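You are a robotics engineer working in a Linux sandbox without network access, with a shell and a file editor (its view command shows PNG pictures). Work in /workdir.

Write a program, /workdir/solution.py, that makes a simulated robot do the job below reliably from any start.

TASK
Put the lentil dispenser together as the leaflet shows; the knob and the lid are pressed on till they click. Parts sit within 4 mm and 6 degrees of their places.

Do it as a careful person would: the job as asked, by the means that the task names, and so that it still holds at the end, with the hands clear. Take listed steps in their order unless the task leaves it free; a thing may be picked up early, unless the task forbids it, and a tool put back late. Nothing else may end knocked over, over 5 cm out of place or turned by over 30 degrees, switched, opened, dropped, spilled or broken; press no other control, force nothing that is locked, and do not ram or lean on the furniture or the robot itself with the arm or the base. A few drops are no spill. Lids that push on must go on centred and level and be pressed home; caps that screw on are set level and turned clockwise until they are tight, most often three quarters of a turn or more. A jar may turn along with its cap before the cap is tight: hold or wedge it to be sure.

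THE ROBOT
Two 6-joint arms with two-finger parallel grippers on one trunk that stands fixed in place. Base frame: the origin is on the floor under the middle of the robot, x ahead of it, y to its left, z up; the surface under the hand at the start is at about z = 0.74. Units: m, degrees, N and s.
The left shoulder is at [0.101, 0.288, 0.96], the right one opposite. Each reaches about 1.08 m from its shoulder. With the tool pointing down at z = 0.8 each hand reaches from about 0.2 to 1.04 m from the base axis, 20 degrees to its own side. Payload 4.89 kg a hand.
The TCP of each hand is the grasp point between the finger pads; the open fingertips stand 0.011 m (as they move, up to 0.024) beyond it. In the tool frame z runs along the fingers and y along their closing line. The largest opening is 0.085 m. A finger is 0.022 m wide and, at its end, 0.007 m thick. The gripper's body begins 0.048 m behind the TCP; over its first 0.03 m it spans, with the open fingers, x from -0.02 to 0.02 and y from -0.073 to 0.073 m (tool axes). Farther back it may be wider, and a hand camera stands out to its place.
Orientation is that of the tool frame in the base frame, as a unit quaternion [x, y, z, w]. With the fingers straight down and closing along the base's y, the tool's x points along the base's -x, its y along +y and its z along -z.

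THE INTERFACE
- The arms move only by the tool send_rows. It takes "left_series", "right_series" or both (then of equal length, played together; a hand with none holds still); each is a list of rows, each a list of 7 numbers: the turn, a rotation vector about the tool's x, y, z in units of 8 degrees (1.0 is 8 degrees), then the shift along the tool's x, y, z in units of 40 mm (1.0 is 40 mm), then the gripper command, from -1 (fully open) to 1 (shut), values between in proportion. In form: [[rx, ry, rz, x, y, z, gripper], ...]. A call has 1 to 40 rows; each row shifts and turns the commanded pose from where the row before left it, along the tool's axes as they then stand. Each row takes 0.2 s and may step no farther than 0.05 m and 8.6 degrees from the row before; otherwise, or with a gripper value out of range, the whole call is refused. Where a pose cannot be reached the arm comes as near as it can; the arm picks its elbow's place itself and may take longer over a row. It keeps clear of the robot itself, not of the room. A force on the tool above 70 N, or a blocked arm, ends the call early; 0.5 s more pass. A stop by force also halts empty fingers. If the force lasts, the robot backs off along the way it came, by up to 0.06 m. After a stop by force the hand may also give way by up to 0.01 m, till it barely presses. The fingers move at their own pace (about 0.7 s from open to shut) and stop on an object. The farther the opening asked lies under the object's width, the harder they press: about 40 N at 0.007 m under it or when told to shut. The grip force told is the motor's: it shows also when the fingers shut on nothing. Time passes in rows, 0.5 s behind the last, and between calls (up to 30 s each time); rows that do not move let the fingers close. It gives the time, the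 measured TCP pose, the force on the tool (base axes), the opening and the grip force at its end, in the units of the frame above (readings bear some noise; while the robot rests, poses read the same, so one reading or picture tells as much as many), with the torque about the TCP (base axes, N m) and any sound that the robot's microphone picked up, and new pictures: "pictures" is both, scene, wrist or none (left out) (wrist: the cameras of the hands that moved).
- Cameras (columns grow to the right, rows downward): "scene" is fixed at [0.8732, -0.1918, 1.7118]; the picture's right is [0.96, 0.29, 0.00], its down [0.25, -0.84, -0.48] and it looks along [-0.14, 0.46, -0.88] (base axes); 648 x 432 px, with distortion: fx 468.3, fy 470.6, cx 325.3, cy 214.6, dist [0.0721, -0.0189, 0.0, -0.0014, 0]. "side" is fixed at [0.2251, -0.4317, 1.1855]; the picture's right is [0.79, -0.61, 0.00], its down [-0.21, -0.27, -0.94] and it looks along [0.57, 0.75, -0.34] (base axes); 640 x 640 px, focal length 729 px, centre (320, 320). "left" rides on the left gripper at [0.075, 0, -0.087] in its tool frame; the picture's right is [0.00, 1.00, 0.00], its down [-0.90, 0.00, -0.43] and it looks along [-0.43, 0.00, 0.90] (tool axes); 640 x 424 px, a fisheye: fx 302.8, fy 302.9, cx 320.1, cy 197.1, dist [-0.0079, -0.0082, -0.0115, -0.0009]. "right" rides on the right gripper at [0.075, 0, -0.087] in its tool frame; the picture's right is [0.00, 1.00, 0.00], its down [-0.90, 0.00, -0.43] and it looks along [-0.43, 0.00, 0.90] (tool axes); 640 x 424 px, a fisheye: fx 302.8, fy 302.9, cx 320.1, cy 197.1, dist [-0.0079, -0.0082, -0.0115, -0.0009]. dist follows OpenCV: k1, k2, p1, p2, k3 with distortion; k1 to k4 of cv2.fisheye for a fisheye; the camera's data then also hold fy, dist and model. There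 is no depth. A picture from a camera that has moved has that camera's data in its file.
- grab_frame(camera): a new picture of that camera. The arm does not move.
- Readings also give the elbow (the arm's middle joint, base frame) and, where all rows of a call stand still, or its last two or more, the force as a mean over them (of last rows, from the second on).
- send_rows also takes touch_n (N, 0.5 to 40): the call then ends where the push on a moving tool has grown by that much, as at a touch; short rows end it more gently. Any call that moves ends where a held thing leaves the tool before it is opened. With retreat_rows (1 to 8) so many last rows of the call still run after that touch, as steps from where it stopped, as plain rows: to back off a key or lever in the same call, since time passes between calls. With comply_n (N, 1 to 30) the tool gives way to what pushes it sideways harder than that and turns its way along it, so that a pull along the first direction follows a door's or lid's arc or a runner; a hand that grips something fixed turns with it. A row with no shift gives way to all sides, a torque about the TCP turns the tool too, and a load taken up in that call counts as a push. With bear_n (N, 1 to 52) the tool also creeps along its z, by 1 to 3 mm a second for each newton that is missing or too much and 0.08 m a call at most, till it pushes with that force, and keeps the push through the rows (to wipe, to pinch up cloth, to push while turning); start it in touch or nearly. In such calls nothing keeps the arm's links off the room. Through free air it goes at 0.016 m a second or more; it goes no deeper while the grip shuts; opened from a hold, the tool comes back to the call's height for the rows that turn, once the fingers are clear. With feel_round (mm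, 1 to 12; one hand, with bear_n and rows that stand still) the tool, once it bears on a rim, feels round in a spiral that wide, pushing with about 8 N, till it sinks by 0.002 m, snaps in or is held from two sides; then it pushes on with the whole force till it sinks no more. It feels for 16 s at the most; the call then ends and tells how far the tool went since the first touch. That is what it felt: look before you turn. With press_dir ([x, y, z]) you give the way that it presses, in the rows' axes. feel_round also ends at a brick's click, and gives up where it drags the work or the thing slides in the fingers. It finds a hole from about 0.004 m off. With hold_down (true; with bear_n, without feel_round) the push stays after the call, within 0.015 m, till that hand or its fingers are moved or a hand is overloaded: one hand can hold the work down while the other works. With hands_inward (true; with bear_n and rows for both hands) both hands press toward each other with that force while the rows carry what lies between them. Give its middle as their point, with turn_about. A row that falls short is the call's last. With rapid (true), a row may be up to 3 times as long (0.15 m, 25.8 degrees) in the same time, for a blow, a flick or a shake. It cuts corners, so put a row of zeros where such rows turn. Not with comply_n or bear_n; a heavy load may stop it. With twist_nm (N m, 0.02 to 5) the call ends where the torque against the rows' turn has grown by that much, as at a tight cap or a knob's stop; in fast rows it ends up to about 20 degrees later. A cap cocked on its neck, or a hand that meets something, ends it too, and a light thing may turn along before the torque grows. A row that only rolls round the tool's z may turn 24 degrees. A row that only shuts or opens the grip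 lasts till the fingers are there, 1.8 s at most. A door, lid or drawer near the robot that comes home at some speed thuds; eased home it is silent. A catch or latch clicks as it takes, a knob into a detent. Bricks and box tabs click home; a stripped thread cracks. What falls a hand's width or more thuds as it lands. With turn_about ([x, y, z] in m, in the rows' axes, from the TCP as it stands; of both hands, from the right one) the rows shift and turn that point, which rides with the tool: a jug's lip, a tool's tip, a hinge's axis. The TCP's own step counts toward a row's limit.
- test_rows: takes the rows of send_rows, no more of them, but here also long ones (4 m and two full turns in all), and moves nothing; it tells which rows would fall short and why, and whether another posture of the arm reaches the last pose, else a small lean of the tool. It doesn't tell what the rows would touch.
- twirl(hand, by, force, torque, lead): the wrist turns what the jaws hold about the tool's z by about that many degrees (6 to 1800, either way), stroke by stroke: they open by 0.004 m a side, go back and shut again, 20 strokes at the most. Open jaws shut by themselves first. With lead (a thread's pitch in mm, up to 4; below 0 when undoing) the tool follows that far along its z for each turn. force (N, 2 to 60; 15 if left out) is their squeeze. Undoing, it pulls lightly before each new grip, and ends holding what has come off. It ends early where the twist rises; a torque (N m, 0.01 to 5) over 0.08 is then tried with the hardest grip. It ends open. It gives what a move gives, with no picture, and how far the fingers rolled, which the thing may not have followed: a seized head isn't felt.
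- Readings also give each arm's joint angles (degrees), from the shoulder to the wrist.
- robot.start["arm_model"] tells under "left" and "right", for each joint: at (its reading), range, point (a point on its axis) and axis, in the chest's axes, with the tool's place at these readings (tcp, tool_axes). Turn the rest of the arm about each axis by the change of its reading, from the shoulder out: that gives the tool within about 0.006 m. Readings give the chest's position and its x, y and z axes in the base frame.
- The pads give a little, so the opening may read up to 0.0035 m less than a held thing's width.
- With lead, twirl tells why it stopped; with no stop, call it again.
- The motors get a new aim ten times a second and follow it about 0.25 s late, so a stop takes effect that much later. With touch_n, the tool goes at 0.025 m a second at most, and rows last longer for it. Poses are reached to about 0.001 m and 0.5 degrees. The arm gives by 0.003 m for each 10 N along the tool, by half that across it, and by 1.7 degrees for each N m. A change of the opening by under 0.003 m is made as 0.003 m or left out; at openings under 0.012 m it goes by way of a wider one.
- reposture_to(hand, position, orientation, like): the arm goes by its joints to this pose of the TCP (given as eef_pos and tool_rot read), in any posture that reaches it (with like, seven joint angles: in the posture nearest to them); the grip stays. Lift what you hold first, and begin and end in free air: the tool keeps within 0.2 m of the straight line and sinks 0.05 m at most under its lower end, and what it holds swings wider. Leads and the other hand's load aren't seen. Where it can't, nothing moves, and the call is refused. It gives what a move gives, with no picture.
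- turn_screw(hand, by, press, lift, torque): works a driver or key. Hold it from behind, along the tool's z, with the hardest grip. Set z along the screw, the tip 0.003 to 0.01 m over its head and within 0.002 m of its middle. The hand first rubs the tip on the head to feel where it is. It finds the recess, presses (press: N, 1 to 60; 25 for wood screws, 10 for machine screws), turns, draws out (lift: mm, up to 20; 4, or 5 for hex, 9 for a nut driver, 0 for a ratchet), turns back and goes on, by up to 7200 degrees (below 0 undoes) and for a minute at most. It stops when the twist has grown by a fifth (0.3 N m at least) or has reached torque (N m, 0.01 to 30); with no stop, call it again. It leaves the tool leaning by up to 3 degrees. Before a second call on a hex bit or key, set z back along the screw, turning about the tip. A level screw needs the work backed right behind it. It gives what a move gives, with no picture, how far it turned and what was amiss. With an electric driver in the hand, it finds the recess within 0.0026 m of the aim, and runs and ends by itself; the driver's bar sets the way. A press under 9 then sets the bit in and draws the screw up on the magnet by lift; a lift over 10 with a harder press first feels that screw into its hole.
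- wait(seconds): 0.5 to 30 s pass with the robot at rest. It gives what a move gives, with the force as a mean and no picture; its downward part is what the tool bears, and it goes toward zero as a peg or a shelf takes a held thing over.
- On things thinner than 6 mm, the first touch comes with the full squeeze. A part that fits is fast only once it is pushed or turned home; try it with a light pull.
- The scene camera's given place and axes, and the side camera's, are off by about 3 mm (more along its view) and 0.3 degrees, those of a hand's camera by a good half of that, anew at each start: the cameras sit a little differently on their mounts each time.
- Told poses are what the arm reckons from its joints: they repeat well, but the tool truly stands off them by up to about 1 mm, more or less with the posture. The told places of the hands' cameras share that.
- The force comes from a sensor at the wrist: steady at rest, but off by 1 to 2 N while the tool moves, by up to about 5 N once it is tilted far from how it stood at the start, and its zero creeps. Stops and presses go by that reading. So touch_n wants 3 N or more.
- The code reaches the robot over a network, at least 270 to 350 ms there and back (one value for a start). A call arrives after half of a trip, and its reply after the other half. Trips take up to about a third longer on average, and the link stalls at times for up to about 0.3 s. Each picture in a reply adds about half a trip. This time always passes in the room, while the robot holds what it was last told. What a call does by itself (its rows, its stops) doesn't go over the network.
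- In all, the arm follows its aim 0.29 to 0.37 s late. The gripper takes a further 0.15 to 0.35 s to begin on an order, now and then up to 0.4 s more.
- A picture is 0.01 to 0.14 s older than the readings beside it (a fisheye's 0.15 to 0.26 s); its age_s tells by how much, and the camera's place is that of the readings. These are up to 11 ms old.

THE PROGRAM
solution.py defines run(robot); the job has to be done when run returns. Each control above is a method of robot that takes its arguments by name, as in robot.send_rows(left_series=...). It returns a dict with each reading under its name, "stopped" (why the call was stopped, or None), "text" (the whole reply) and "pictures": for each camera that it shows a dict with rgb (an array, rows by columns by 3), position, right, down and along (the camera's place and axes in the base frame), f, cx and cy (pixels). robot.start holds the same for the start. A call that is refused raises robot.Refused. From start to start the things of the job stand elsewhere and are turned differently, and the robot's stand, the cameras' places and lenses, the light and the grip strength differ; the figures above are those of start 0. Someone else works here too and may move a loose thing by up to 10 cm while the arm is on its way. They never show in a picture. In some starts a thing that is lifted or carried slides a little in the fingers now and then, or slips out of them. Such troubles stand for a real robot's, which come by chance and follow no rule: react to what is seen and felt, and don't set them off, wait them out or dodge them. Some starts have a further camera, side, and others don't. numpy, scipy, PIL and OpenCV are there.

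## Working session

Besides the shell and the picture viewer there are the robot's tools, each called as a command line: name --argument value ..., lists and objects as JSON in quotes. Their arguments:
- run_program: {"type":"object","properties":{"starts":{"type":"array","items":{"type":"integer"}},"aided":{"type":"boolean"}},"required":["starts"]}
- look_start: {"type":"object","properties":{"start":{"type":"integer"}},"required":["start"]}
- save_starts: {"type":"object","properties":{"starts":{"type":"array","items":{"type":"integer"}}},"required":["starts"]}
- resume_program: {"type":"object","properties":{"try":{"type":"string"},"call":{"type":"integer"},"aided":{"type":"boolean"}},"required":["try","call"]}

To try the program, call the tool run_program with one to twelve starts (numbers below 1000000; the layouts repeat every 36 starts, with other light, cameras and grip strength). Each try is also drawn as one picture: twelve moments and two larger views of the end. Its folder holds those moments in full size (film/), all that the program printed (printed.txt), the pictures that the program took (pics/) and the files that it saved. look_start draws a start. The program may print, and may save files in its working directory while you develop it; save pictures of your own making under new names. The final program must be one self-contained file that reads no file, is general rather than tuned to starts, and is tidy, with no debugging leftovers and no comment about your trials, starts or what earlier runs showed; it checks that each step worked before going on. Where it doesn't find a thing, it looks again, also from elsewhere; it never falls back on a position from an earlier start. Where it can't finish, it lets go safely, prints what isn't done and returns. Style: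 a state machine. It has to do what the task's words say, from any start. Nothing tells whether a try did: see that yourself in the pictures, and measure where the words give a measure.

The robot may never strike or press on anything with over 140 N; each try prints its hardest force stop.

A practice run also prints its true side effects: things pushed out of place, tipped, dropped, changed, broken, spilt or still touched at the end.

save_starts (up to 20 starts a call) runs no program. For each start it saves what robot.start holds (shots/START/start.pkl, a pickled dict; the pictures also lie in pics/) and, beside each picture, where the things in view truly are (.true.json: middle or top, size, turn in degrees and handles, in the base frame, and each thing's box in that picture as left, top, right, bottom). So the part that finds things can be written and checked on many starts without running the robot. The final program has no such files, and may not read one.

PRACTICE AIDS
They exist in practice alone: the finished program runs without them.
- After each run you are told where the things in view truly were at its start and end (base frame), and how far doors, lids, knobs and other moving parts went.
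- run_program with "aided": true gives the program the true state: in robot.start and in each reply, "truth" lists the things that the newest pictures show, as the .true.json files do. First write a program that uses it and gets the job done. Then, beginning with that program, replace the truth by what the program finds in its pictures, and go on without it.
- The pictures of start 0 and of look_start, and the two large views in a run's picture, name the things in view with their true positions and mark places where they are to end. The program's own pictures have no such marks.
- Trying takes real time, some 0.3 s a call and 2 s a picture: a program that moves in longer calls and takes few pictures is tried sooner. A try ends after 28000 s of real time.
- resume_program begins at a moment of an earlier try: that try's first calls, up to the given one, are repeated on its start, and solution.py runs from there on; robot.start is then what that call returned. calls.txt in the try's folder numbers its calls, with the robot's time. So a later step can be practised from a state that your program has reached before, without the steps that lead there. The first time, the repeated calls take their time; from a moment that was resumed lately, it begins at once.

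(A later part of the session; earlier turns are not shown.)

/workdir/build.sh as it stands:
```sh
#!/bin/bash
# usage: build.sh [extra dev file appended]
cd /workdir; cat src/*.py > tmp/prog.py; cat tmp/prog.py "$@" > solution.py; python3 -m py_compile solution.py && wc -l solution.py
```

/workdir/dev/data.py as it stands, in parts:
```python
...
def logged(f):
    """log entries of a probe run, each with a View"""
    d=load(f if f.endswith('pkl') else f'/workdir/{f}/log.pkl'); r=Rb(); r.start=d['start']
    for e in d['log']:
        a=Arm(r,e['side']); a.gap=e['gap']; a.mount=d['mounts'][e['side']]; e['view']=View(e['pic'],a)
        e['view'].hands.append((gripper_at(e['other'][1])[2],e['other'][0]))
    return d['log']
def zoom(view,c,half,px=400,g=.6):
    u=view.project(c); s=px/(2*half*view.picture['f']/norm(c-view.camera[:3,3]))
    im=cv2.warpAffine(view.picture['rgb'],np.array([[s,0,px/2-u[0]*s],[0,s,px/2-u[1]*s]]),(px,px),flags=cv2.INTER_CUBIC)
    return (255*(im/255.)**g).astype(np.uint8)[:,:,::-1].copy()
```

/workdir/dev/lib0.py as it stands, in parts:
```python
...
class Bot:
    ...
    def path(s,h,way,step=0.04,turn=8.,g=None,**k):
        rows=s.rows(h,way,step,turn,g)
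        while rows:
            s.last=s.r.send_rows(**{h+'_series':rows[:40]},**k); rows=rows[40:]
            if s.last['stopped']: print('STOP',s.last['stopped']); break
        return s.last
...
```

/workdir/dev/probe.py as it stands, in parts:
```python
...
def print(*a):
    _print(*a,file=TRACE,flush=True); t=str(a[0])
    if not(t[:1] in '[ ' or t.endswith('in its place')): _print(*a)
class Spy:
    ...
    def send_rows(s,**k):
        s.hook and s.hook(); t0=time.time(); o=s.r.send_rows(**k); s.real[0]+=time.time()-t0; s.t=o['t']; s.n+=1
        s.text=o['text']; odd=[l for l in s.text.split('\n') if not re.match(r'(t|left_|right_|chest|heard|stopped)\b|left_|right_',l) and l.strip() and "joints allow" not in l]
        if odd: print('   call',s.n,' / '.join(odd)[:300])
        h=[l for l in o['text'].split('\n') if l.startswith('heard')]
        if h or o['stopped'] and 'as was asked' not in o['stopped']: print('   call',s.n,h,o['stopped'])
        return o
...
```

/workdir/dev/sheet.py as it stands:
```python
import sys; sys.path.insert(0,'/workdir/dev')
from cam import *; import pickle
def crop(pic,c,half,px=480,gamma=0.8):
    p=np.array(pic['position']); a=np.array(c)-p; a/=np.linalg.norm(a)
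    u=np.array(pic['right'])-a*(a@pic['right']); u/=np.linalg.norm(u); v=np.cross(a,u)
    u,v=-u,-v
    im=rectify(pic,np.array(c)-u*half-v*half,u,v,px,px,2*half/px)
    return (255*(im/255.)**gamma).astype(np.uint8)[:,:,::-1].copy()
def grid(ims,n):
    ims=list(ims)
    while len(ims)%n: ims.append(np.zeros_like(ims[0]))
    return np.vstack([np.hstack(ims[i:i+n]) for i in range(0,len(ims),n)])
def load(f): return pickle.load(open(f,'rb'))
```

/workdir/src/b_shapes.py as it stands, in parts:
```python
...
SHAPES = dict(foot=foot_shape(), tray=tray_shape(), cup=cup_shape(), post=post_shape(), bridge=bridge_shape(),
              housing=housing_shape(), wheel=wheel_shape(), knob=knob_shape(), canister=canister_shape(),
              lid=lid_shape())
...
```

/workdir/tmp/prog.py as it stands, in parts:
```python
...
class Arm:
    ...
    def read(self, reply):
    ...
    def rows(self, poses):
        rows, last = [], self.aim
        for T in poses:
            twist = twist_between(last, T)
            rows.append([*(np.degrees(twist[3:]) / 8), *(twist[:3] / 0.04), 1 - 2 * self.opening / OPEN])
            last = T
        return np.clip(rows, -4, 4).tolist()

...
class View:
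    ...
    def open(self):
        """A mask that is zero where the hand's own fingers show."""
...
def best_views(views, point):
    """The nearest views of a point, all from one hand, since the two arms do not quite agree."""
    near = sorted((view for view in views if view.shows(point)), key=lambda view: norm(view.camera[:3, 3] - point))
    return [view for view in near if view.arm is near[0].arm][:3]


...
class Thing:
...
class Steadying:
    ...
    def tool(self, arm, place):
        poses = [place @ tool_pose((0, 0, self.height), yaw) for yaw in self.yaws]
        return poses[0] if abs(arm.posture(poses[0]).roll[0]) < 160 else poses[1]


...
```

View /workdir/runs/026_start26/film.png

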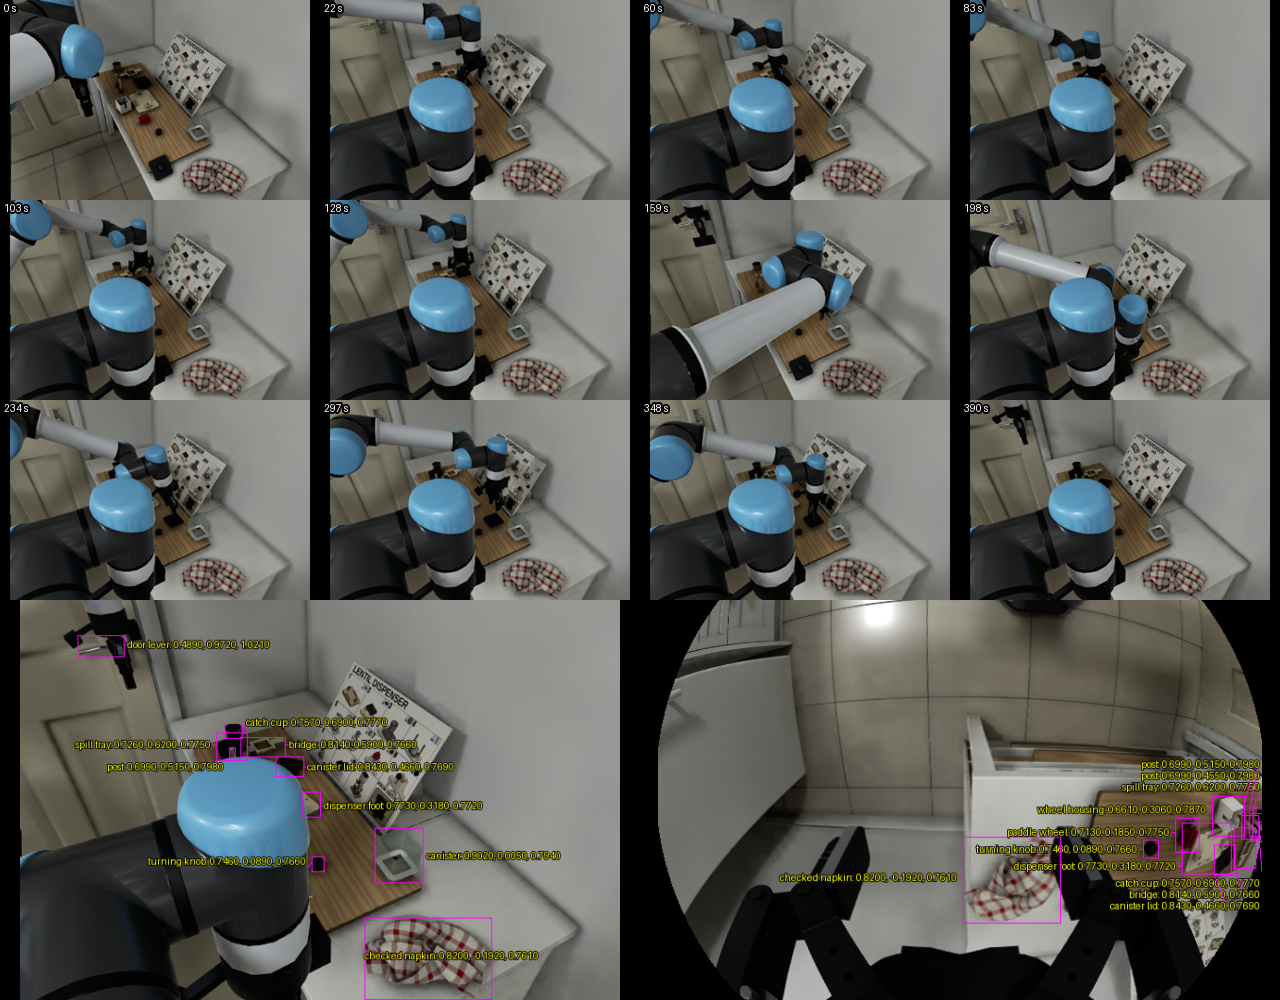

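```bash
cd /workdir; sed -n 48,60p runs/026_start26/calls.txt | cut -c1-330; sed -n 147,153p runs/026_start26/calls.txt | cut -c1-330; cat > tmp/t5.py <<'E'
import sys; sys.path[:0]=['/workdir/dev']
from data import *
L=logged('runs/'+sys.argv[1]); ims=[]
for e in L:
    if e['n'] in map(int,sys.argv[2:]):
        print(e['n'],e['state'],e['gap']); im=(255*(e['pic']['rgb']/255.)**.7).astype(np.uint8)[:,:,::-1].copy(); ims.append(cv2.resize(im,None,fx=.75,fy=.75,interpolation=cv2.INTER_AREA))
while len(ims)%3: ims.append(0*ims[0])
cv2.imwrite('tmp/v.png',np.vstack([np.hstack(ims[i:i+3]) for i in range(0,len(ims),3)]))
E
python3 -c "
import sys; sys.path[:0]=['dev']
from data import *
print([(e['n'],e['state']) for e in logged('runs/026_start26') if 45<e['n']<160])"; python3 tmp/t5.py 026_start26 47 51 58 60 144 148
```

```text
48 103.2 s send_rows
49 105.9 s send_rows
50 106.4 s grab_frame
51 108.2 s send_rows
52 110.9 s send_rows
53 112.6 s send_rows
54 114.2 s send_rows
55 120.8 s send_rows
56 123.2 s send_rows
57 124.7 s send_rows
58 125.1 s grab_frame
59 126.9 s send_rows
60 128.5 s send_rows
147 323.9 s grab_frame
148 325.6 s send_rows
149 327.6 s send_rows
150 329.2 s send_rows
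151 330.8 s send_rows
152 332.8 s send_rows
153 335.2 s send_rows
[(47, 'approach'), (50, 'grasp'), (58, 'approach'), (62, 'search'), (64, 'search'), (66, 'search'), (69, 'search'), (71, 'search'), (73, 'search'), (76, 'search'), (78, 'search'), (80, 'search'), (82, 'search'), (84, 'search'), (86, 'search'), (88, 'approach'), (91, 'grasp'), (97, 'aim'), (108, 'check'), (110, 'approach'), (115, 'search'), (117, 'search'), (119, 'search'), (122, 'search'), (124, 'search'), (126, 'search'), (128, 'search'), (130, 'search'), (132, 'search'), (134, 'approach'), (138, 'search'), (140, 'search'), (142, 'search'), (144, 'approach'), (147, 'grasp'), (155, 'approach')]
47 approach 0.0853
58 approach 0.0871
144 approach 0.0483
```

View /workdir/tmp/v.png

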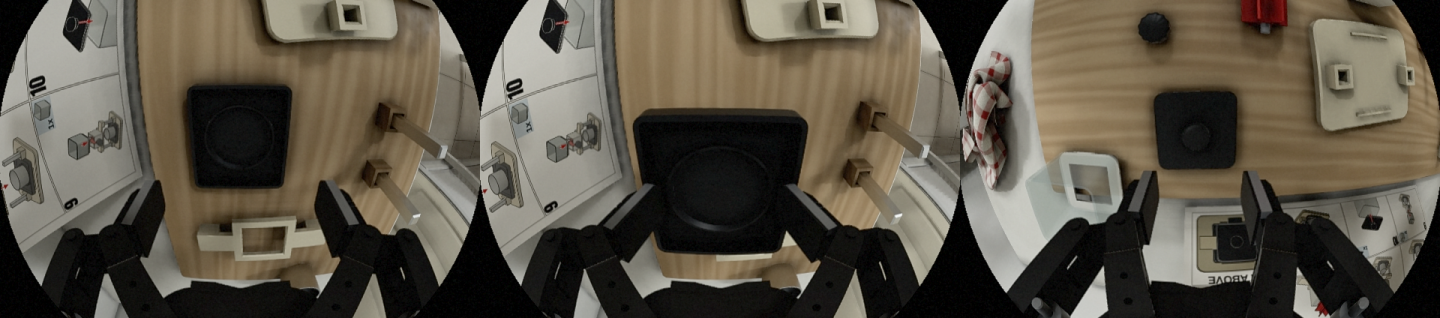

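```bash
cd /workdir; cat > tmp/t6.py <<'E'
import sys; sys.path[:0]=['/workdir/dev']
from data import *
np.set_printoptions(suppress=True,precision=1)
for r in ('026_start26','025_start1','025_start9','026_start0','026_start15','026_start17'):
  for e in logged('runs/'+r):
    if e['state']=='grasp' and e['name']=='tray':
        t=[t for t in e['truth'] if t['name']=='spill tray'][0]; print(r,e['n'],(e['view'].tool[:3,3]-t['centre'])*1e3,t['centre'],e['gap'],e['mount']*1e3,(e['view'].tool[:3,3]-e['poses']['tray'][:3,3])*1e3)
E
python3 tmp/t6.py;  python3 tmp/t5.py 026_start26 50 147 155; ls runs/026_start26/ runs/026_start26/film
```

```text
026_start26 50 [ 1.5 -1.3 15.6] [0.839, 0.48, 0.762] 0.0853 [0.2 0.3 2. ] [ 0.7  0.1 22.7]
025_start1 31 [ 2.3 -0.8 15.8] [0.839, 0.48, 0.762] 0.0853 [0.5 0.5 0.9] [ 1.3  0.1 22.6]
025_start9 46 [ 0.1 -1.7 15.4] [0.764, 0.464, 0.762] 0.0853 [-1.1  0.   1.2] [-0.3 -0.7 22.2]
026_start0 28 [ 0.  -0.8 15.7] [0.839, 0.48, 0.762] 0.0851 [-2.8  1.7  0.2] [-0.2 -0.3 22.2]
026_start15 53 [ 1.1  0.  15.8] [0.839, 0.48, 0.762] 0.0852 [ 0.5  1.2 -0.2] [ 0.2  0.1 22.2]
026_start17 51 [-1.3  0.8 15.9] [0.889, 0.48, 0.762] 0.0852 [0.6 0.8 0.8] [-0.8  0.3 22.6]
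50 grasp 0.0853
147 grasp 0.0483
155 approach 0.0487
runs/026_start26/:
calls.txt
film
film.png
log.pkl
pics
printed.txt
solution.py
trace.txt

runs/026_start26/film:
00_0s.png
01_22s.png
02_60s.png
03_83s.png
04_103s.png
05_128s.png
06_159s.png
07_198s.png
08_234s.png
09_297s.png
10_348s.png
11_390s.png
```

View /workdir/tmp/v.png

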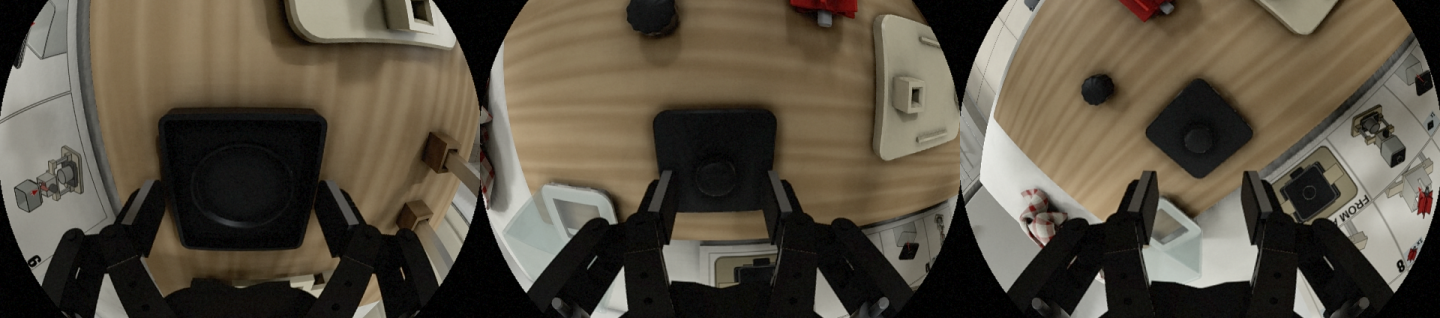

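```bash
cd /workdir; cat > tmp/x.py <<'E'
def run(robot):
    L=Arm(robot,'left'); ims=[]
    for g in (.078,.074,.07,.06,0):
        L.opening=g; o=robot.send_rows(left_series=L.rows([L.aim]*2),pictures='wrist'); L.read(o)
        print(g,o['left_finger_gap'],o['left_grip_force'],o['left_contact_force'],o['left_eef_pos'],[t['centre'] for t in o['truth'] if 'tray' in t['name']])
E
./build.sh tmp/x.py
```

```text
2113 solution.py
```

resume_program --try "026_start26" --call 51 --aided true

```text
start 26: the program ran to its end; ended at 118 s after 5 calls; force stops 0; side effects: spill tray is still touched; picture: runs/027_start26/film.png
truly, at the start (base frame, m): dispenser foot middle [0.774, 0.32, 0.772], turned -90.0 degrees; spill tray middle [0.839, 0.48, 0.762], turned -90.0 degrees; catch cup middle [0.757, 0.689, 0.777], turned -109.0 degrees; post middle [0.699, 0.455, 0.798], turned -90.0 degrees; post middle [0.699, 0.515, 0.798], turned -90.0 degrees; bridge middle [0.813, 0.593, 0.766], turned -178.0 degrees; wheel housing middle [0.661, 0.306, 0.787], turned -173.0 degrees; paddle wheel middle [0.713, 0.185, 0.775], turned -90.0 degrees; canister middle [0.902, 0.005, 0.794], turned -93.0 degrees; turning knob middle [0.746, 0.089, 0.766], turned -160.0 degrees; canister lid middle [0.672, -0.074, 0.766], turned -89.0 degrees; door middle [0.2, 0.972, 0.999], turned to 0.0 degrees (shut 0.0, open 100.0); door lever middle [0.489, 0.972, 1.021], turned to -0.0 degrees (shut 0.0, open 40.0)
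truly, at the end (base frame, m): dispenser foot middle [0.773, 0.318, 0.772], turned -80.0 degrees; spill tray middle [0.866, 0.48, 0.791], turned -89.0 degrees; catch cup middle [0.757, 0.689, 0.777], turned -109.0 degrees; post middle [0.699, 0.455, 0.798], turned -90.0 degrees; post middle [0.699, 0.515, 0.798], turned -90.0 degrees; bridge middle [0.813, 0.593, 0.766], turned -178.0 degrees; wheel housing middle [0.661, 0.306, 0.787], turned -173.0 degrees; paddle wheel middle [0.713, 0.185, 0.775], turned -90.0 degrees; canister middle [0.902, 0.005, 0.794], turned -93.0 degrees; turning knob middle [0.746, 0.089, 0.766], turned -160.0 degrees; canister lid middle [0.672, -0.075, 0.766], turned -89.0 degrees; dispenser board middle [0.774, 0.32, 0.758], turned -90.0 degrees; dispenser leaflet middle [1.039, 0.32, 0.873], turned -90.0 degrees; sprouter leaflet middle [0.821, 0.419, 0.529], turned -90.0 degrees; checked napkin middle [0.82, -0.192, 0.761], its own corners [[0.827, -0.147, 0.741], [0.717, -0.17, 0.742], [0.845, -0.2, 0.78], [0.909, -0.246, 0.741]], 27% lying open
truly, parts that move: door turns from 0 (shut) to 100 (open) degrees: 0 at the start, 0 to 0 on the way, 0 at the end; door lever turns from 0 (shut) to 40 (open) degrees: -0 at the start, -0 to -0 on the way, -0 at the end
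0.078 0.076 2.0 [0.8, -0.4, 6.2] [0.8406, 0.4787, 0.7813] [[0.842, 0.48, 0.762]]
0.074 0.072 0.1 [0.5, -0.4, 1.3] [0.8398, 0.4785, 0.7829] [[0.842, 0.48, 0.762]]
0.07 0.0703 0.5 [-0.2, 0.5, 2.7] [0.8399, 0.4784, 0.7831] [[0.844, 0.48, 0.762]]
0.06 0.0609 1.7 [-1.0, 0.5, 6.7] [0.8401, 0.4786, 0.7853] [[0.849, 0.48, 0.762]]
0 0.0 31.8 [-1.6, -0.5, 8.6] [0.8407, 0.4786, 0.7866] [[0.866, 0.48, 0.791]]
```

```bash
cd /workdir; grep -A40 "choose bridge" runs/026_start15/trace.txt | cut -c1-200 | head -48; python3 -c "
import sys; sys.path[:0]=['dev']
from data import *
print([(e['n'],e['state'][:3]) for e in logged('runs/026_start15') if e['name'] in('housing','bridge') and e['state']!='search'])"
```

```text
[142 t255] choose bridge left final=True lean 7/15 open 85 c1.0
[144 t259] approach 73 brid[-0.2 -0.   1.2] y-156 t8
   call 153 [] stopped in row 4 (left hand): the held thing left the tool; the commanded pose is now the measured one
grasp: the part left the fingers
[153 t274] grasp 70 brid[-0.1 -0.2  1.1] y-156 t8 gap52.4 w2.1
[161 t288] search missing []
[161 t288] choose bridge left final=True lean 7/15 open 85 c1.0
[163 t295] approach 69 brid[-0.2  0.2  1.9] y-147 t8
[173 t312] grasp 68 brid[-0.   0.4  1.4] y-147 t8 gap63.6 w1.9
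[180 t322] aim 42 65 77 62 63 76 brid[0.3 0.6 0.3] y167 t0 foot[0.9 0.5 0.2] y-13 t0 slip[ 0.8 -0.1  5.4 -0.2  2.3 -0.2]
     press 0.5:1/1 0.5:5/1 0.5:9/0 0.5:1/0 lat [ 0.8 -1.1  0.5]
the bridge is in its place
[192 t341] check 64 63 brid[0.9 0.1 0.2] y168 t0 foot[0.8 0.1 0.2] y-13 t0 tw[-0.3 -0.1  0.4 -0.1  0.6 -0.4]
[192 t341] choose housing right final=False lean 30/30 open 80 c6.1
[195 t350] approach 56 hous[ 0.2 -1.6 -0.2] y-161 t90
[205 t366] grasp 72 hous[ 0.1 -1.8 -0.1] y-161 t90 gap56.0 w0.7
[207 t373] aim 69 69 hous[-0.3 -1.9 -0.4] y177 t90 brid[0.9 0.1 0.2] y168 t0 slip[-0.2  0.1 -0.1 -0.1 -0.   0. ]
     press -0.0:-0/1 0.1:3/1 -0.0:6/3 0.2:0/2 lat [0.7 0.7 0.2]
[217 t388] check 68 hous[-0.7 -0.3  0.2] y-163 t90 brid[0.9 0.1 0.2] y168 t0 tw[-0.3  0.4  0.2  0.   0.   0.2]
[217 t388] choose housing left final=False lean 30/60 open 80 c5.4
[220 t398] approach 51 hous[0.  0.8 0.8] y-163 t90
grasp: the hand met something on its way to the housing
[229 t414] choose housing left final=False lean 30/60 open 80 c5.5
[231 t416] approach 48 hous[0.1 0.  1.4] y-163 t90
grasp: the hand met something on its way to the housing
[240 t432] choose housing left final=False lean 30/60 open 80 c5.4
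[242 t434] approach 50 hous[0.2 0.7 1.6] y-163 t90
grasp: the hand met something on its way to the housing
[251 t450] choose housing left final=False lean 30/60 open 80 c5.5
[253 t452] approach 49 hous[0.1 0.7 1.7] y-163 t90
grasp: the hand met something on its way to the housing
[262 t468] choose housing left final=False lean 30/60 open 80 c5.5
[264 t470] approach 48 hous[0.1 0.7 1.8] y-163 t90
grasp: the hand met something on its way to the housing
[272 t485] choose housing left final=False lean 30/60 open 80 c5.5
[274 t487] approach 51 hous[0.  0.6 1.7] y-163 t90
grasp: the hand met something on its way to the housing
[281 t500] choose housing left final=False lean 30/60 open 80 c5.5
[283 t503] approach 48 hous[0.  0.5 1.8] y-163 t90
grasp: the hand met something on its way to the housing
[292 t518] choose housing left final=False lean 30/60 open 80 c5.4
[294 t521] approach 49 hous[0.  0.5 1.9] y-163 t90
grasp: the hand met something on its way to the housing
Not done: the housing, the wheel, the knob, the canister, the lid.
real s 633 rows/pics [530.  50.] cpu 38 setbacks {'bridge': 1, 'housing': 8}
[(144, 'app'), (150, 'gra'), (163, 'app'), (169, 'gra'), (175, 'aim'), (180, 'aim'), (192, 'che'), (195, 'app'), (201, 'gra'), (207, 'aim'), (217, 'che'), (220, 'app'), (231, 'app'), (242, 'app'), (253, 'app'), (264, 'app'), (274, 'app'), (283, 'app'), (294, 'app')]
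```

```bash
cd /workdir; python3 tmp/t5.py 026_start15 150 169 175 207 217 220; cp tmp/v.png tmp/v1.png; cat > tmp/t7.py <<'E'
import sys; sys.path[:0]=['/workdir/dev']
from data import *
np.set_printoptions(suppress=True,precision=2,linewidth=200)
d=load('/workdir/runs/026_start15/log.pkl')
for s in d['snaps']:
    if s['state']=='grasp' and s['n'] in(144,220): m=s['move']; print(s['n'],'tool in part',m['grasp']['tool'][:3,3]*1e3,'z',m['grasp']['tool'][:3,2],'y',m['grasp']['tool'][:3,1],'world',m['pick']['tool'][:3,3],m['pick']['tool'][:3,2],m['pick']['tool'][:3,1],m['pick']['tool'][:3,0],s['parts'][m['name']]['pose'][:3,2]);
    if s['state']=='recover' and s['n']<240: print(s['n'],s['arms']['left']['aim'][:3,3])
E
python3 tmp/t7.py
```

```text
150 grasp 0.0852
169 grasp 0.0852
175 aim 0.0632
207 aim 0.056
217 check 0.08
220 approach 0.0804
144 tool in part [-3.74  0.   30.96] z [ 0.26  0.   -0.97] y [0. 1. 0.] world [0.89 0.7  0.78] [ 0.11  0.07 -0.99] [-0.4   0.91  0.02] [-0.91 -0.4  -0.13] [0.15 0.05 0.99]
153 [0.89 0.7  0.81]
220 tool in part [-14.04   0.    42.11] z [ 0.87  0.   -0.5 ] y [0. 1. 0.] world [0.69 0.27 0.8 ] [-0.35 -0.35 -0.87] [-0.71  0.71  0.  ] [-0.61 -0.61  0.5 ] [ 0.71  0.71 -0.  ]
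225 [0.7  0.27 0.81]
236 [0.7  0.27 0.81]
```

View /workdir/tmp/v1.png

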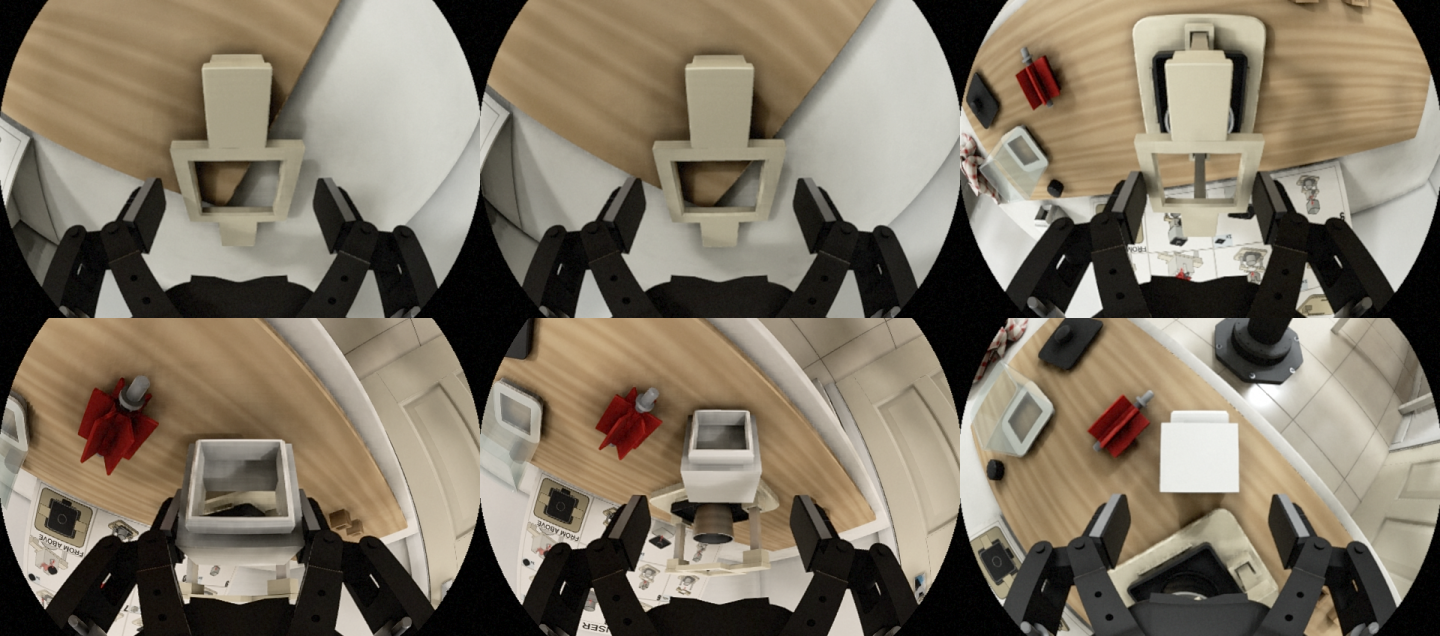

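```bash
cd /workdir; cut -c1-250 runs/026_start17/trace.txt | sed -n 1,200p | grep -v "in its place" | awk '/choose first post/{p=1} p||NR<4||/cup/' | cut -c1-235 | head -90
```

```text
[20 t41] survey missing [] cpu12
[20 t41] choose foot left final=True lean 0/0 open 46 c0.2
[22 t62] approach 62 foot[-1.1  0.2 -1.1] y2 t0
[68 t142] choose cup left final=False lean 45/40 open 76 c11.1
approach: the cup lies otherwise than it seemed
[70 t148] approach 61 cup[-3.1 -0.1 -0.8] y150 t0
[72 t152] choose cup left final=True lean 0/0 open 78 c0.0
[74 t155] approach 47 cup[-1.2  0.4 -0.3] y150 t0
[82 t170] grasp 64 cup[-1.5  0.7  0. ] y150 t0 gap52.8 w0.0
[84 t176] aim 67 68 79 cup[-1.8  1.1  0.2] y116 t0 tray[-0.1  1.  -0.8] y162 t0 slip[-0.4 -0.1 -0.4  0.2  0.1 -0.1]
[94 t192] check 74 48 cup[-1.4  0.5 -1.3] y115 t0 tray[-1.4  0.5 -0.8] y162 t0 tw[-0.1 -0.   0.5 -0.1 -0.5  0. ]
[94 t192] choose first post left final=True lean 0/0 open 34 c0.0
[96 t196] approach 60 firs[-1.9  0.2  0.1] y-90 t0
[103 t208] grasp 60 firs[-1.8  0.6  0.2] y-90 t0 gap10.0 w0.9
[107 t214] aim 56 64 71 60 67 67 firs[-6.2  2.8  6. ] y-108 t7 foot[-1.8  0.9 -0.9] y-18 t0 slip[-2.  -0.3 -5.9 -0.   7.2 -0.4]
     press 24.2:-1/1 24.3:3/1 24.3:9/2 24.3:-3/1 lat [ 0.3 -0.5 24.3]
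the first post stopped 24.3 mm short
[123 t236] aim 61 69 67 71 73 66 firs[-8.2  3.5 13.4] y-109 t8 foot[-1.6  1.  -0.9] y-18 t0 slip[-0.3 -0.2 -8.  -0.3  1.3  0.2]
insert: the left hand fell short of its aim
carry: the left hand did not get where it was sent
[138 t260] aim 39 47 44 70 68 69 firs[-0.8  1.2  0. ] y-90 t0 foot[-1.6  1.  -0.9] y-18 t0 slip[  0.    0.1  -3.5   0.1 -14.9   0.1]
     press -0.4:1/1 -0.4:4/1 -0.4:1/0 lat [-0.5  0.6 -0.4]
check: the first post is not seen where it should be
[149 t278] check 35  foot[-1.6  1.  -0.9] y-18 t0 tw[-1.7  0.4 -0.  -0.  -0.  -0.1]
[158 t298] search missing []
[158 t298] choose first post left final=True lean 0/0 open 34 c0.0
[161 t309] approach 41 firs[-1.9  0.5  0.1] y-90 t0
[171 t326] grasp 60 firs[-1.1  1.7  0.4] y-90 t0 gap10.0 w1.5
[173 t331] aim 57 58 71 firs[-1.9  1.1  0.2] y-107 t0 foot[-2.2  0.9 -0.7] y-18 t0 slip[-0.3 -0.2 -0.3 -0.1  0.5 -0.1]
     press 1.3:1/2 1.3:7/1 1.2:10/1 1.2:16/1 1.3:2/2 lat [ 0.3 -0.2  1.3]
[185 t350] check 61 58 firs[-1.3  0.9 -0.4] y-108 t0 foot[-2.1  0.8 -0.4] y-18 t0 tw[ 0.8  0.   0.2 -0.6  0.4  0.1]
[185 t350] choose second post left final=True lean 0/0 open 34 c0.0
[187 t354] approach 60 seco[-2.   0.3  0. ] y-90 t0
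[194 t366] grasp 55 seco[-1.7  0.8  0.3] y-90 t0 gap10.0 w1.2
[196 t372] aim 70 74 69 seco[-2.3  1.9 -0.1] y-108 t0 foot[-2.5  1.2 -0.5] y-18 t0 slip[-0.4 -0.2 -0.2  0.1 -0.3 -0.1]
     press 0.8:1/1 0.8:6/0 0.8:1/1 lat [ 0.4 -0.1  0.8]
[204 t385] check 70 52 seco[-2.5  1.1 -0. ] y-108 t0 foot[-2.6  1.1 -0. ] y-18 t0 tw[ 0.6 -0.1  0.1  0.1  0.1  0. ]
[204 t385] choose bridge left final=True lean 0/0 open 85 c0.1
[206 t389] approach 55 brid[-1.7  0.3  0.1] y-13 t0
[213 t403] grasp 67 brid[-1.4  1.2 -0.3] y-13 t0 gap63.2 w0.9
[215 t408] aim 60 61 72 brid[-0.9  1.3 -0.4] y-18 t1 foot[-2.2  1.  -0.6] y-18 t0 slip[-1.1 -0.1 -0.1  0.1  0.8 -0.1]
     press 0.8:0/1 0.8:4/1 0.5:7/1 0.9:0/0 lat [-0.6  0.2  0.9]
[225 t424] check 70 58 brid[-1.5  1.1 -0.6] y-18 t0 foot[-2.5  1.  -0.6] y-18 t0 tw[ 0.5  0.1  0.3  0.1  0.5 -0.4]
[225 t424] choose housing left final=True lean 0/0 open 80 c0.1
[227 t428] approach 56 hous[-1.3  1.2  0.2] y-144 t0
[235 t443] grasp 57 hous[-0.7  1.1 -0.3] y-144 t0 gap56.0 w1.1
[237 t449] aim 74 74 50 42 41 44 40 hous[-1.1  0.9 -0.5] y-18 t0 brid[-0.4  0.5 -0.7] y-18 t0 slip[-1.   0.   0.2  0.2  0.7 -0. ]
     press 0.0:1/0 -0.1:6/0 0.0:0/1 lat [0.2 0.4 0. ]
[248 t468] check 52 49 39 50 38 76 hous[-0.4  0.3 -0.6] y-19 t0 brid[-0.4  0.3 -0.6] y-18 t0 tw[-0.3  0.6  0.7 -0.8 -0.4 -0.4]
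[248 t468] choose wheel left final=True lean 0/0 open 85 c0.1
approach: the wheel is no longer where it was
[250 t476] approach 8 
[258 t490] search missing []
[258 t490] choose wheel left final=True lean 0/0 open 85 c0.0
[260 t495] approach 46 whee[-0.8  0.3 -0.9] y-30 t90
[267 t509] grasp 68 whee[-0.1  0.4 -1. ] y-30 t90 gap75.6 w0.5
[271 t517] aim 45 43 70 68 69 45 36 49 43 whee[-0.4  0.9 -1.5] y-18 t90 hous[-1.2  1.4  0.1] y-18 t0 slip[-1.5 -0.3  0.8 -0.   0.9  0.9]
     press -1.9:0/1 -2.1:5/1 -1.9:0/1 lat [-0.9 -0.2 -1.9]
the wheel stopped -2.1 mm short
[279 t532] aim 69 68 69 46 37 48 46 whee[-0.4  0.4 -1.5] y-17 t90 hous[-1.3  1.4 -0. ] y-18 t0 slip[-0.1 -0.   0.1  0.1  0.1  0.1]
     press -1.9:3/0 -2.0:6/0 -1.8:2/0 lat [-1.2 -1.  -1.8]
the wheel stopped -2.0 mm short
[289 t550] aim 68 67 69 44 36 46 45 whee[ 0.2  0.3 -1.5] y-18 t90 hous[-1.5  1.4  0.2] y-18 t0 slip[-0.1 -0.   0.   0.1  0.2  0.1]
     press -2.1:-0/1 -2.2:5/1 -2.1:-0/1 lat [ 0.6  0.5 -2.1]
the wheel stopped -2.2 mm short
[297 t565] aim 69 68 67 43 35 46 43 whee[ 0.1  0.3 -2.2] y-18 t90 hous[-1.2  0.6  0.1] y-18 t0 slip[ 0.  -0.  -0.   0.1 -0.1  0.1]
     press -2.0:3/1 -2.1:5/1 -1.9:0/1 lat [ 0.2  0.  -1.9]
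the wheel stopped -2.1 mm short
[305 t580] aim 71 70 65 43 37 44 43 whee[-0.3  1.1 -1.7] y-18 t90 hous[-1.1  0.9  0.3] y-18 t0 slip[ 0.   0.  -0.   0.1 -0.1  0. ]
     press 20.8:0/1 20.3:3/1 19.8:7/2 18.8:11/3 18.1:14/5 17.6:15/5 18.7:2/2 lat [ 0.2 -3.1 18.8]
the wheel stopped 17.6 mm short
[316 t598] aim 70 69 67 45 37 52 44 whee[-0.4  0.9 -1.6] y-17 t90 hous[-0.5  1.2 -0.2] y-18 t0 slip[-0.1  0.1  0.   0.1 -0.1  0. ]
     press -1.5:0/0 -1.7:5/1 -1.5:0/1 lat [-0.2 -0.1 -1.5]
[327 t618] check 71 44 37 44 39 43 whee[-0.7  2.4 -0.5] y-18 t90 hous[-1.8  1.2 -0.6] y-18 t0 tw[ 0.8 -2.4  0.2  0.2  0.1 -1.1]
[327 t618] choose knob right final=True lean 30/60 open 52 c0.0
[330 t627] approach 56 knob[ 0.1 -2.5 -0.1] y39 t180
[339 t643] grasp 68 knob[ 0.8 -2.8 -0. ] y39 t180 gap26.8 w1.0
[347 t661] hold_housing 35 knob[ -0.2  -0.8 -30. ] y40 t180
[355 t677] aim 52 50 63 65 58 48 49 52 53 knob[1.5 1.4 1.6] y163 t89 hous[ 1.2 -2.7  0.3] y-18 t0 slip[-1.7 -0.   2.5 -0.   1.5 -0.1] cpu7
     press 6.4:1/0h0.0 6.2:2/0h1.0 5.0:6/1h1.6 5.3:11/2h1.4 5.9:15/2h0.9 5.5:19/3h1.1 5.7:23/3h0.9 5.8:29/4h0.8 5.9:33/4h0.6 5.5:38/4h0.7 5.3:40/3h0.6 4.6:42/5h-1.0 0.0:31/2h-5.9 -1.3:30/1h-4.7 -3.0:30/1h-2.6 -3.9:31/1h-2.2 -5.4:32/1h-
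the knob stopped -9.3 mm short
aim: the knob cannot be put in as it lies in the hand
[384 t723] aim 52 61 43 54 53 46 43 50 59 knob[2. 2. 2.] y165 t87 hous[ 1.6 -3.1  0.2] y-18 t2 slip[  6.1  -0.  -12.7  -0.    0.8  -0. ] cpu5
set_aside: there is no room to put the knob down
finish: the right hand did not get where it was sent
Not done: the knob, the canister, the lid.
real s 1027 rows/pics [886.  75.] cpu 52 setbacks {'cup': 1, 'first post': 3, 'wheel': 1, 'knob': 3}
```

```bash
cd /workdir; grep -h "call" runs/026_start*/trace.txt | grep -v "heard\|left the tool" | cut -c1-300; grep -n "" runs/026_start17/trace.txt | grep -B1 -A1 "did not get\|fell short" | cut -c1-260; cat dev/kin0.py; python3 - <<'E'
import pickle
s=pickle.load(open('/workdir/shots/0/start.pkl','rb'))
for side in('left','right'):
    m=s['arm_model'][side]; print(side,[(j['at'],j['range']) for j in m['joints']] if 'joints' in m else m)
E
```

```text
31:[123 t236] aim 61 69 67 71 73 66 firs[-8.2  3.5 13.4] y-109 t8 foot[-1.6  1.  -0.9] y-18 t0 slip[-0.3 -0.2 -8.  -0.3  1.3  0.2]
32:insert: the left hand fell short of its aim
33:carry: the left hand did not get where it was sent
34:[138 t260] aim 39 47 44 70 68 69 firs[-0.8  1.2  0. ] y-90 t0 foot[-1.6  1.  -0.9] y-18 t0 slip[  0.    0.1  -3.5   0.1 -14.9   0.1]
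--
102:set_aside: there is no room to put the knob down
103:finish: the right hand did not get where it was sent
104:Not done: the knob, the canister, the lid.
def ik(h,p,R):
    s=1 if h=='left' else -1
    z=R[:,2]; w=np.array(p)-0.242*z-[0.06,0.42*s,0.96]
    rho=np.hypot(w[0],w[1]); phi=np.arctan2(w[1],w[0])+s*np.arcsin(0.134/rho)
    r=np.array([np.cos(phi),np.sin(phi),0]); l=np.array([-r[1],r[0],0])
    a=np.cross(z,l); a/=np.linalg.norm(a)
    q5=np.arccos(-s*z@l); q6=-s*np.arctan2(np.cross(-a,R[:,0])@z,-a@R[:,0])
    u=w-0.1*a; x,y=u@r,u[2]
    c=(x*x+y*y-0.425**2-0.392**2)/(2*0.425*0.392)
    if c>1: return None
    q3=np.arccos(c); q2=np.arctan2(x,y)-np.arctan2(0.392*np.sin(q3),0.425+0.392*c)
    q4=q2+q3+np.pi/2-np.arctan2(a@r,a[2])
    return np.degrees([-s*phi,q2,q3,q4,q5,q6])
left {'at': [-17.23, -1.12, 0.0, 99.92, 98.78, 90.02, -17.25], 'range': [[-170.0, 170.0], [-95.0, 112.0], [0.0, 0.0], [2.0, 164.0], [-66.0, 273.0], [-170.0, 170.0], [-175.0, 175.0]], 'point': [[0.06, 0.42, 0.0], [0.1009, 0.2882, 0.0], [0.1009, 0.2882, 0.0], [0.0541, 0.4108, 0.4249], [0.4241, 0.5256, 0.3649], [0.4617, 0.4043, 0.3649], [0.5572, 0.434, 0.2649]], 'axis': [[0.0, 0.0, -1.0], [-0.2963, 0.9551, 0.0], [0.0, 0.0, 0.0], [-0.2963, 0.9551, 0.0], [0.2963, -0.9551, 0.0], [0.9551, 0.2963, -0.0003], [0.0004, -0.0002, 1.0]], 'slides': [False, False, False, False, False, False, False], 'tcp': [0.5572, 0.434, 0.1229], 'tool_axes': [[-1.0, 0.0003, 0.0004], [0.0003, 1.0, 0.0002], [-0.0004, 0.0002, -1.0]]}
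right {'at': [19.0, 19.21, 0.0, 79.14, 98.3, 90.27, 19.16], 'range': [[-170.0, 170.0], [-95.0, 112.0], [0.0, 0.0], [2.0, 164.0], [-66.0, 273.0], [-170.0, 170.0], [-175.0, 175.0]], 'point': [[0.06, -0.42, 0.0], [0.0151, -0.2895, 0.0], [0.0151, -0.2895, 0.0], [0.1899, -0.3679, 0.4013], [0.5567, -0.2416, 0.3444], [0.5153, -0.1215, 0.3444], [0.6099, -0.0894, 0.2443]], 'axis': [[0.0, 0.0, 1.0], [-0.3256, 0.9455, 0.0], [0.0, 0.0, 0.0], [-0.3256, 0.9455, 0.0], [0.3256, -0.9455, 0.0], [-0.9455, -0.3256, 0.0009], [0.0006, -0.0047, -1.0]], 'slides': [False, False, False, False, False, False, False], 'tcp': [0.61, -0.0901, 0.1023], 'tool_axes': [[-1.0, 0.0028, -0.0007], [0.0028, 1.0, -0.0047], [0.0006, -0.0047, -1.0]]}
```

```bash
cd /workdir; cat > tmp/t8.py <<'E'
import sys; sys.path[:0]=['/workdir/dev']
from data import *
ims=[]
for r in('026_start17','026_start0','025_start1','017_start24'):
    row=[]
    for e in logged('runs/'+r):
        if e['name']=='knob' and e['state'] in('approach','grasp') and len(row)<2:
            th=Thing('knob',SHAPES['knob'],e['after']['knob']); row.append(zoom(e['view'],th.centre,.022,240,.5))
    L=logged('runs/'+r); V=[e['view'] for e in L if e['state']=='survey']
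    row+=[zoom(v,th.centre,.022,240,.5) for v in best_views(V,th.centre)]
    ims.append(np.hstack(row))
cv2.imwrite('tmp/v.png',np.vstack(ims))
E
python3 tmp/t8.py
```

```text
(no output)
```

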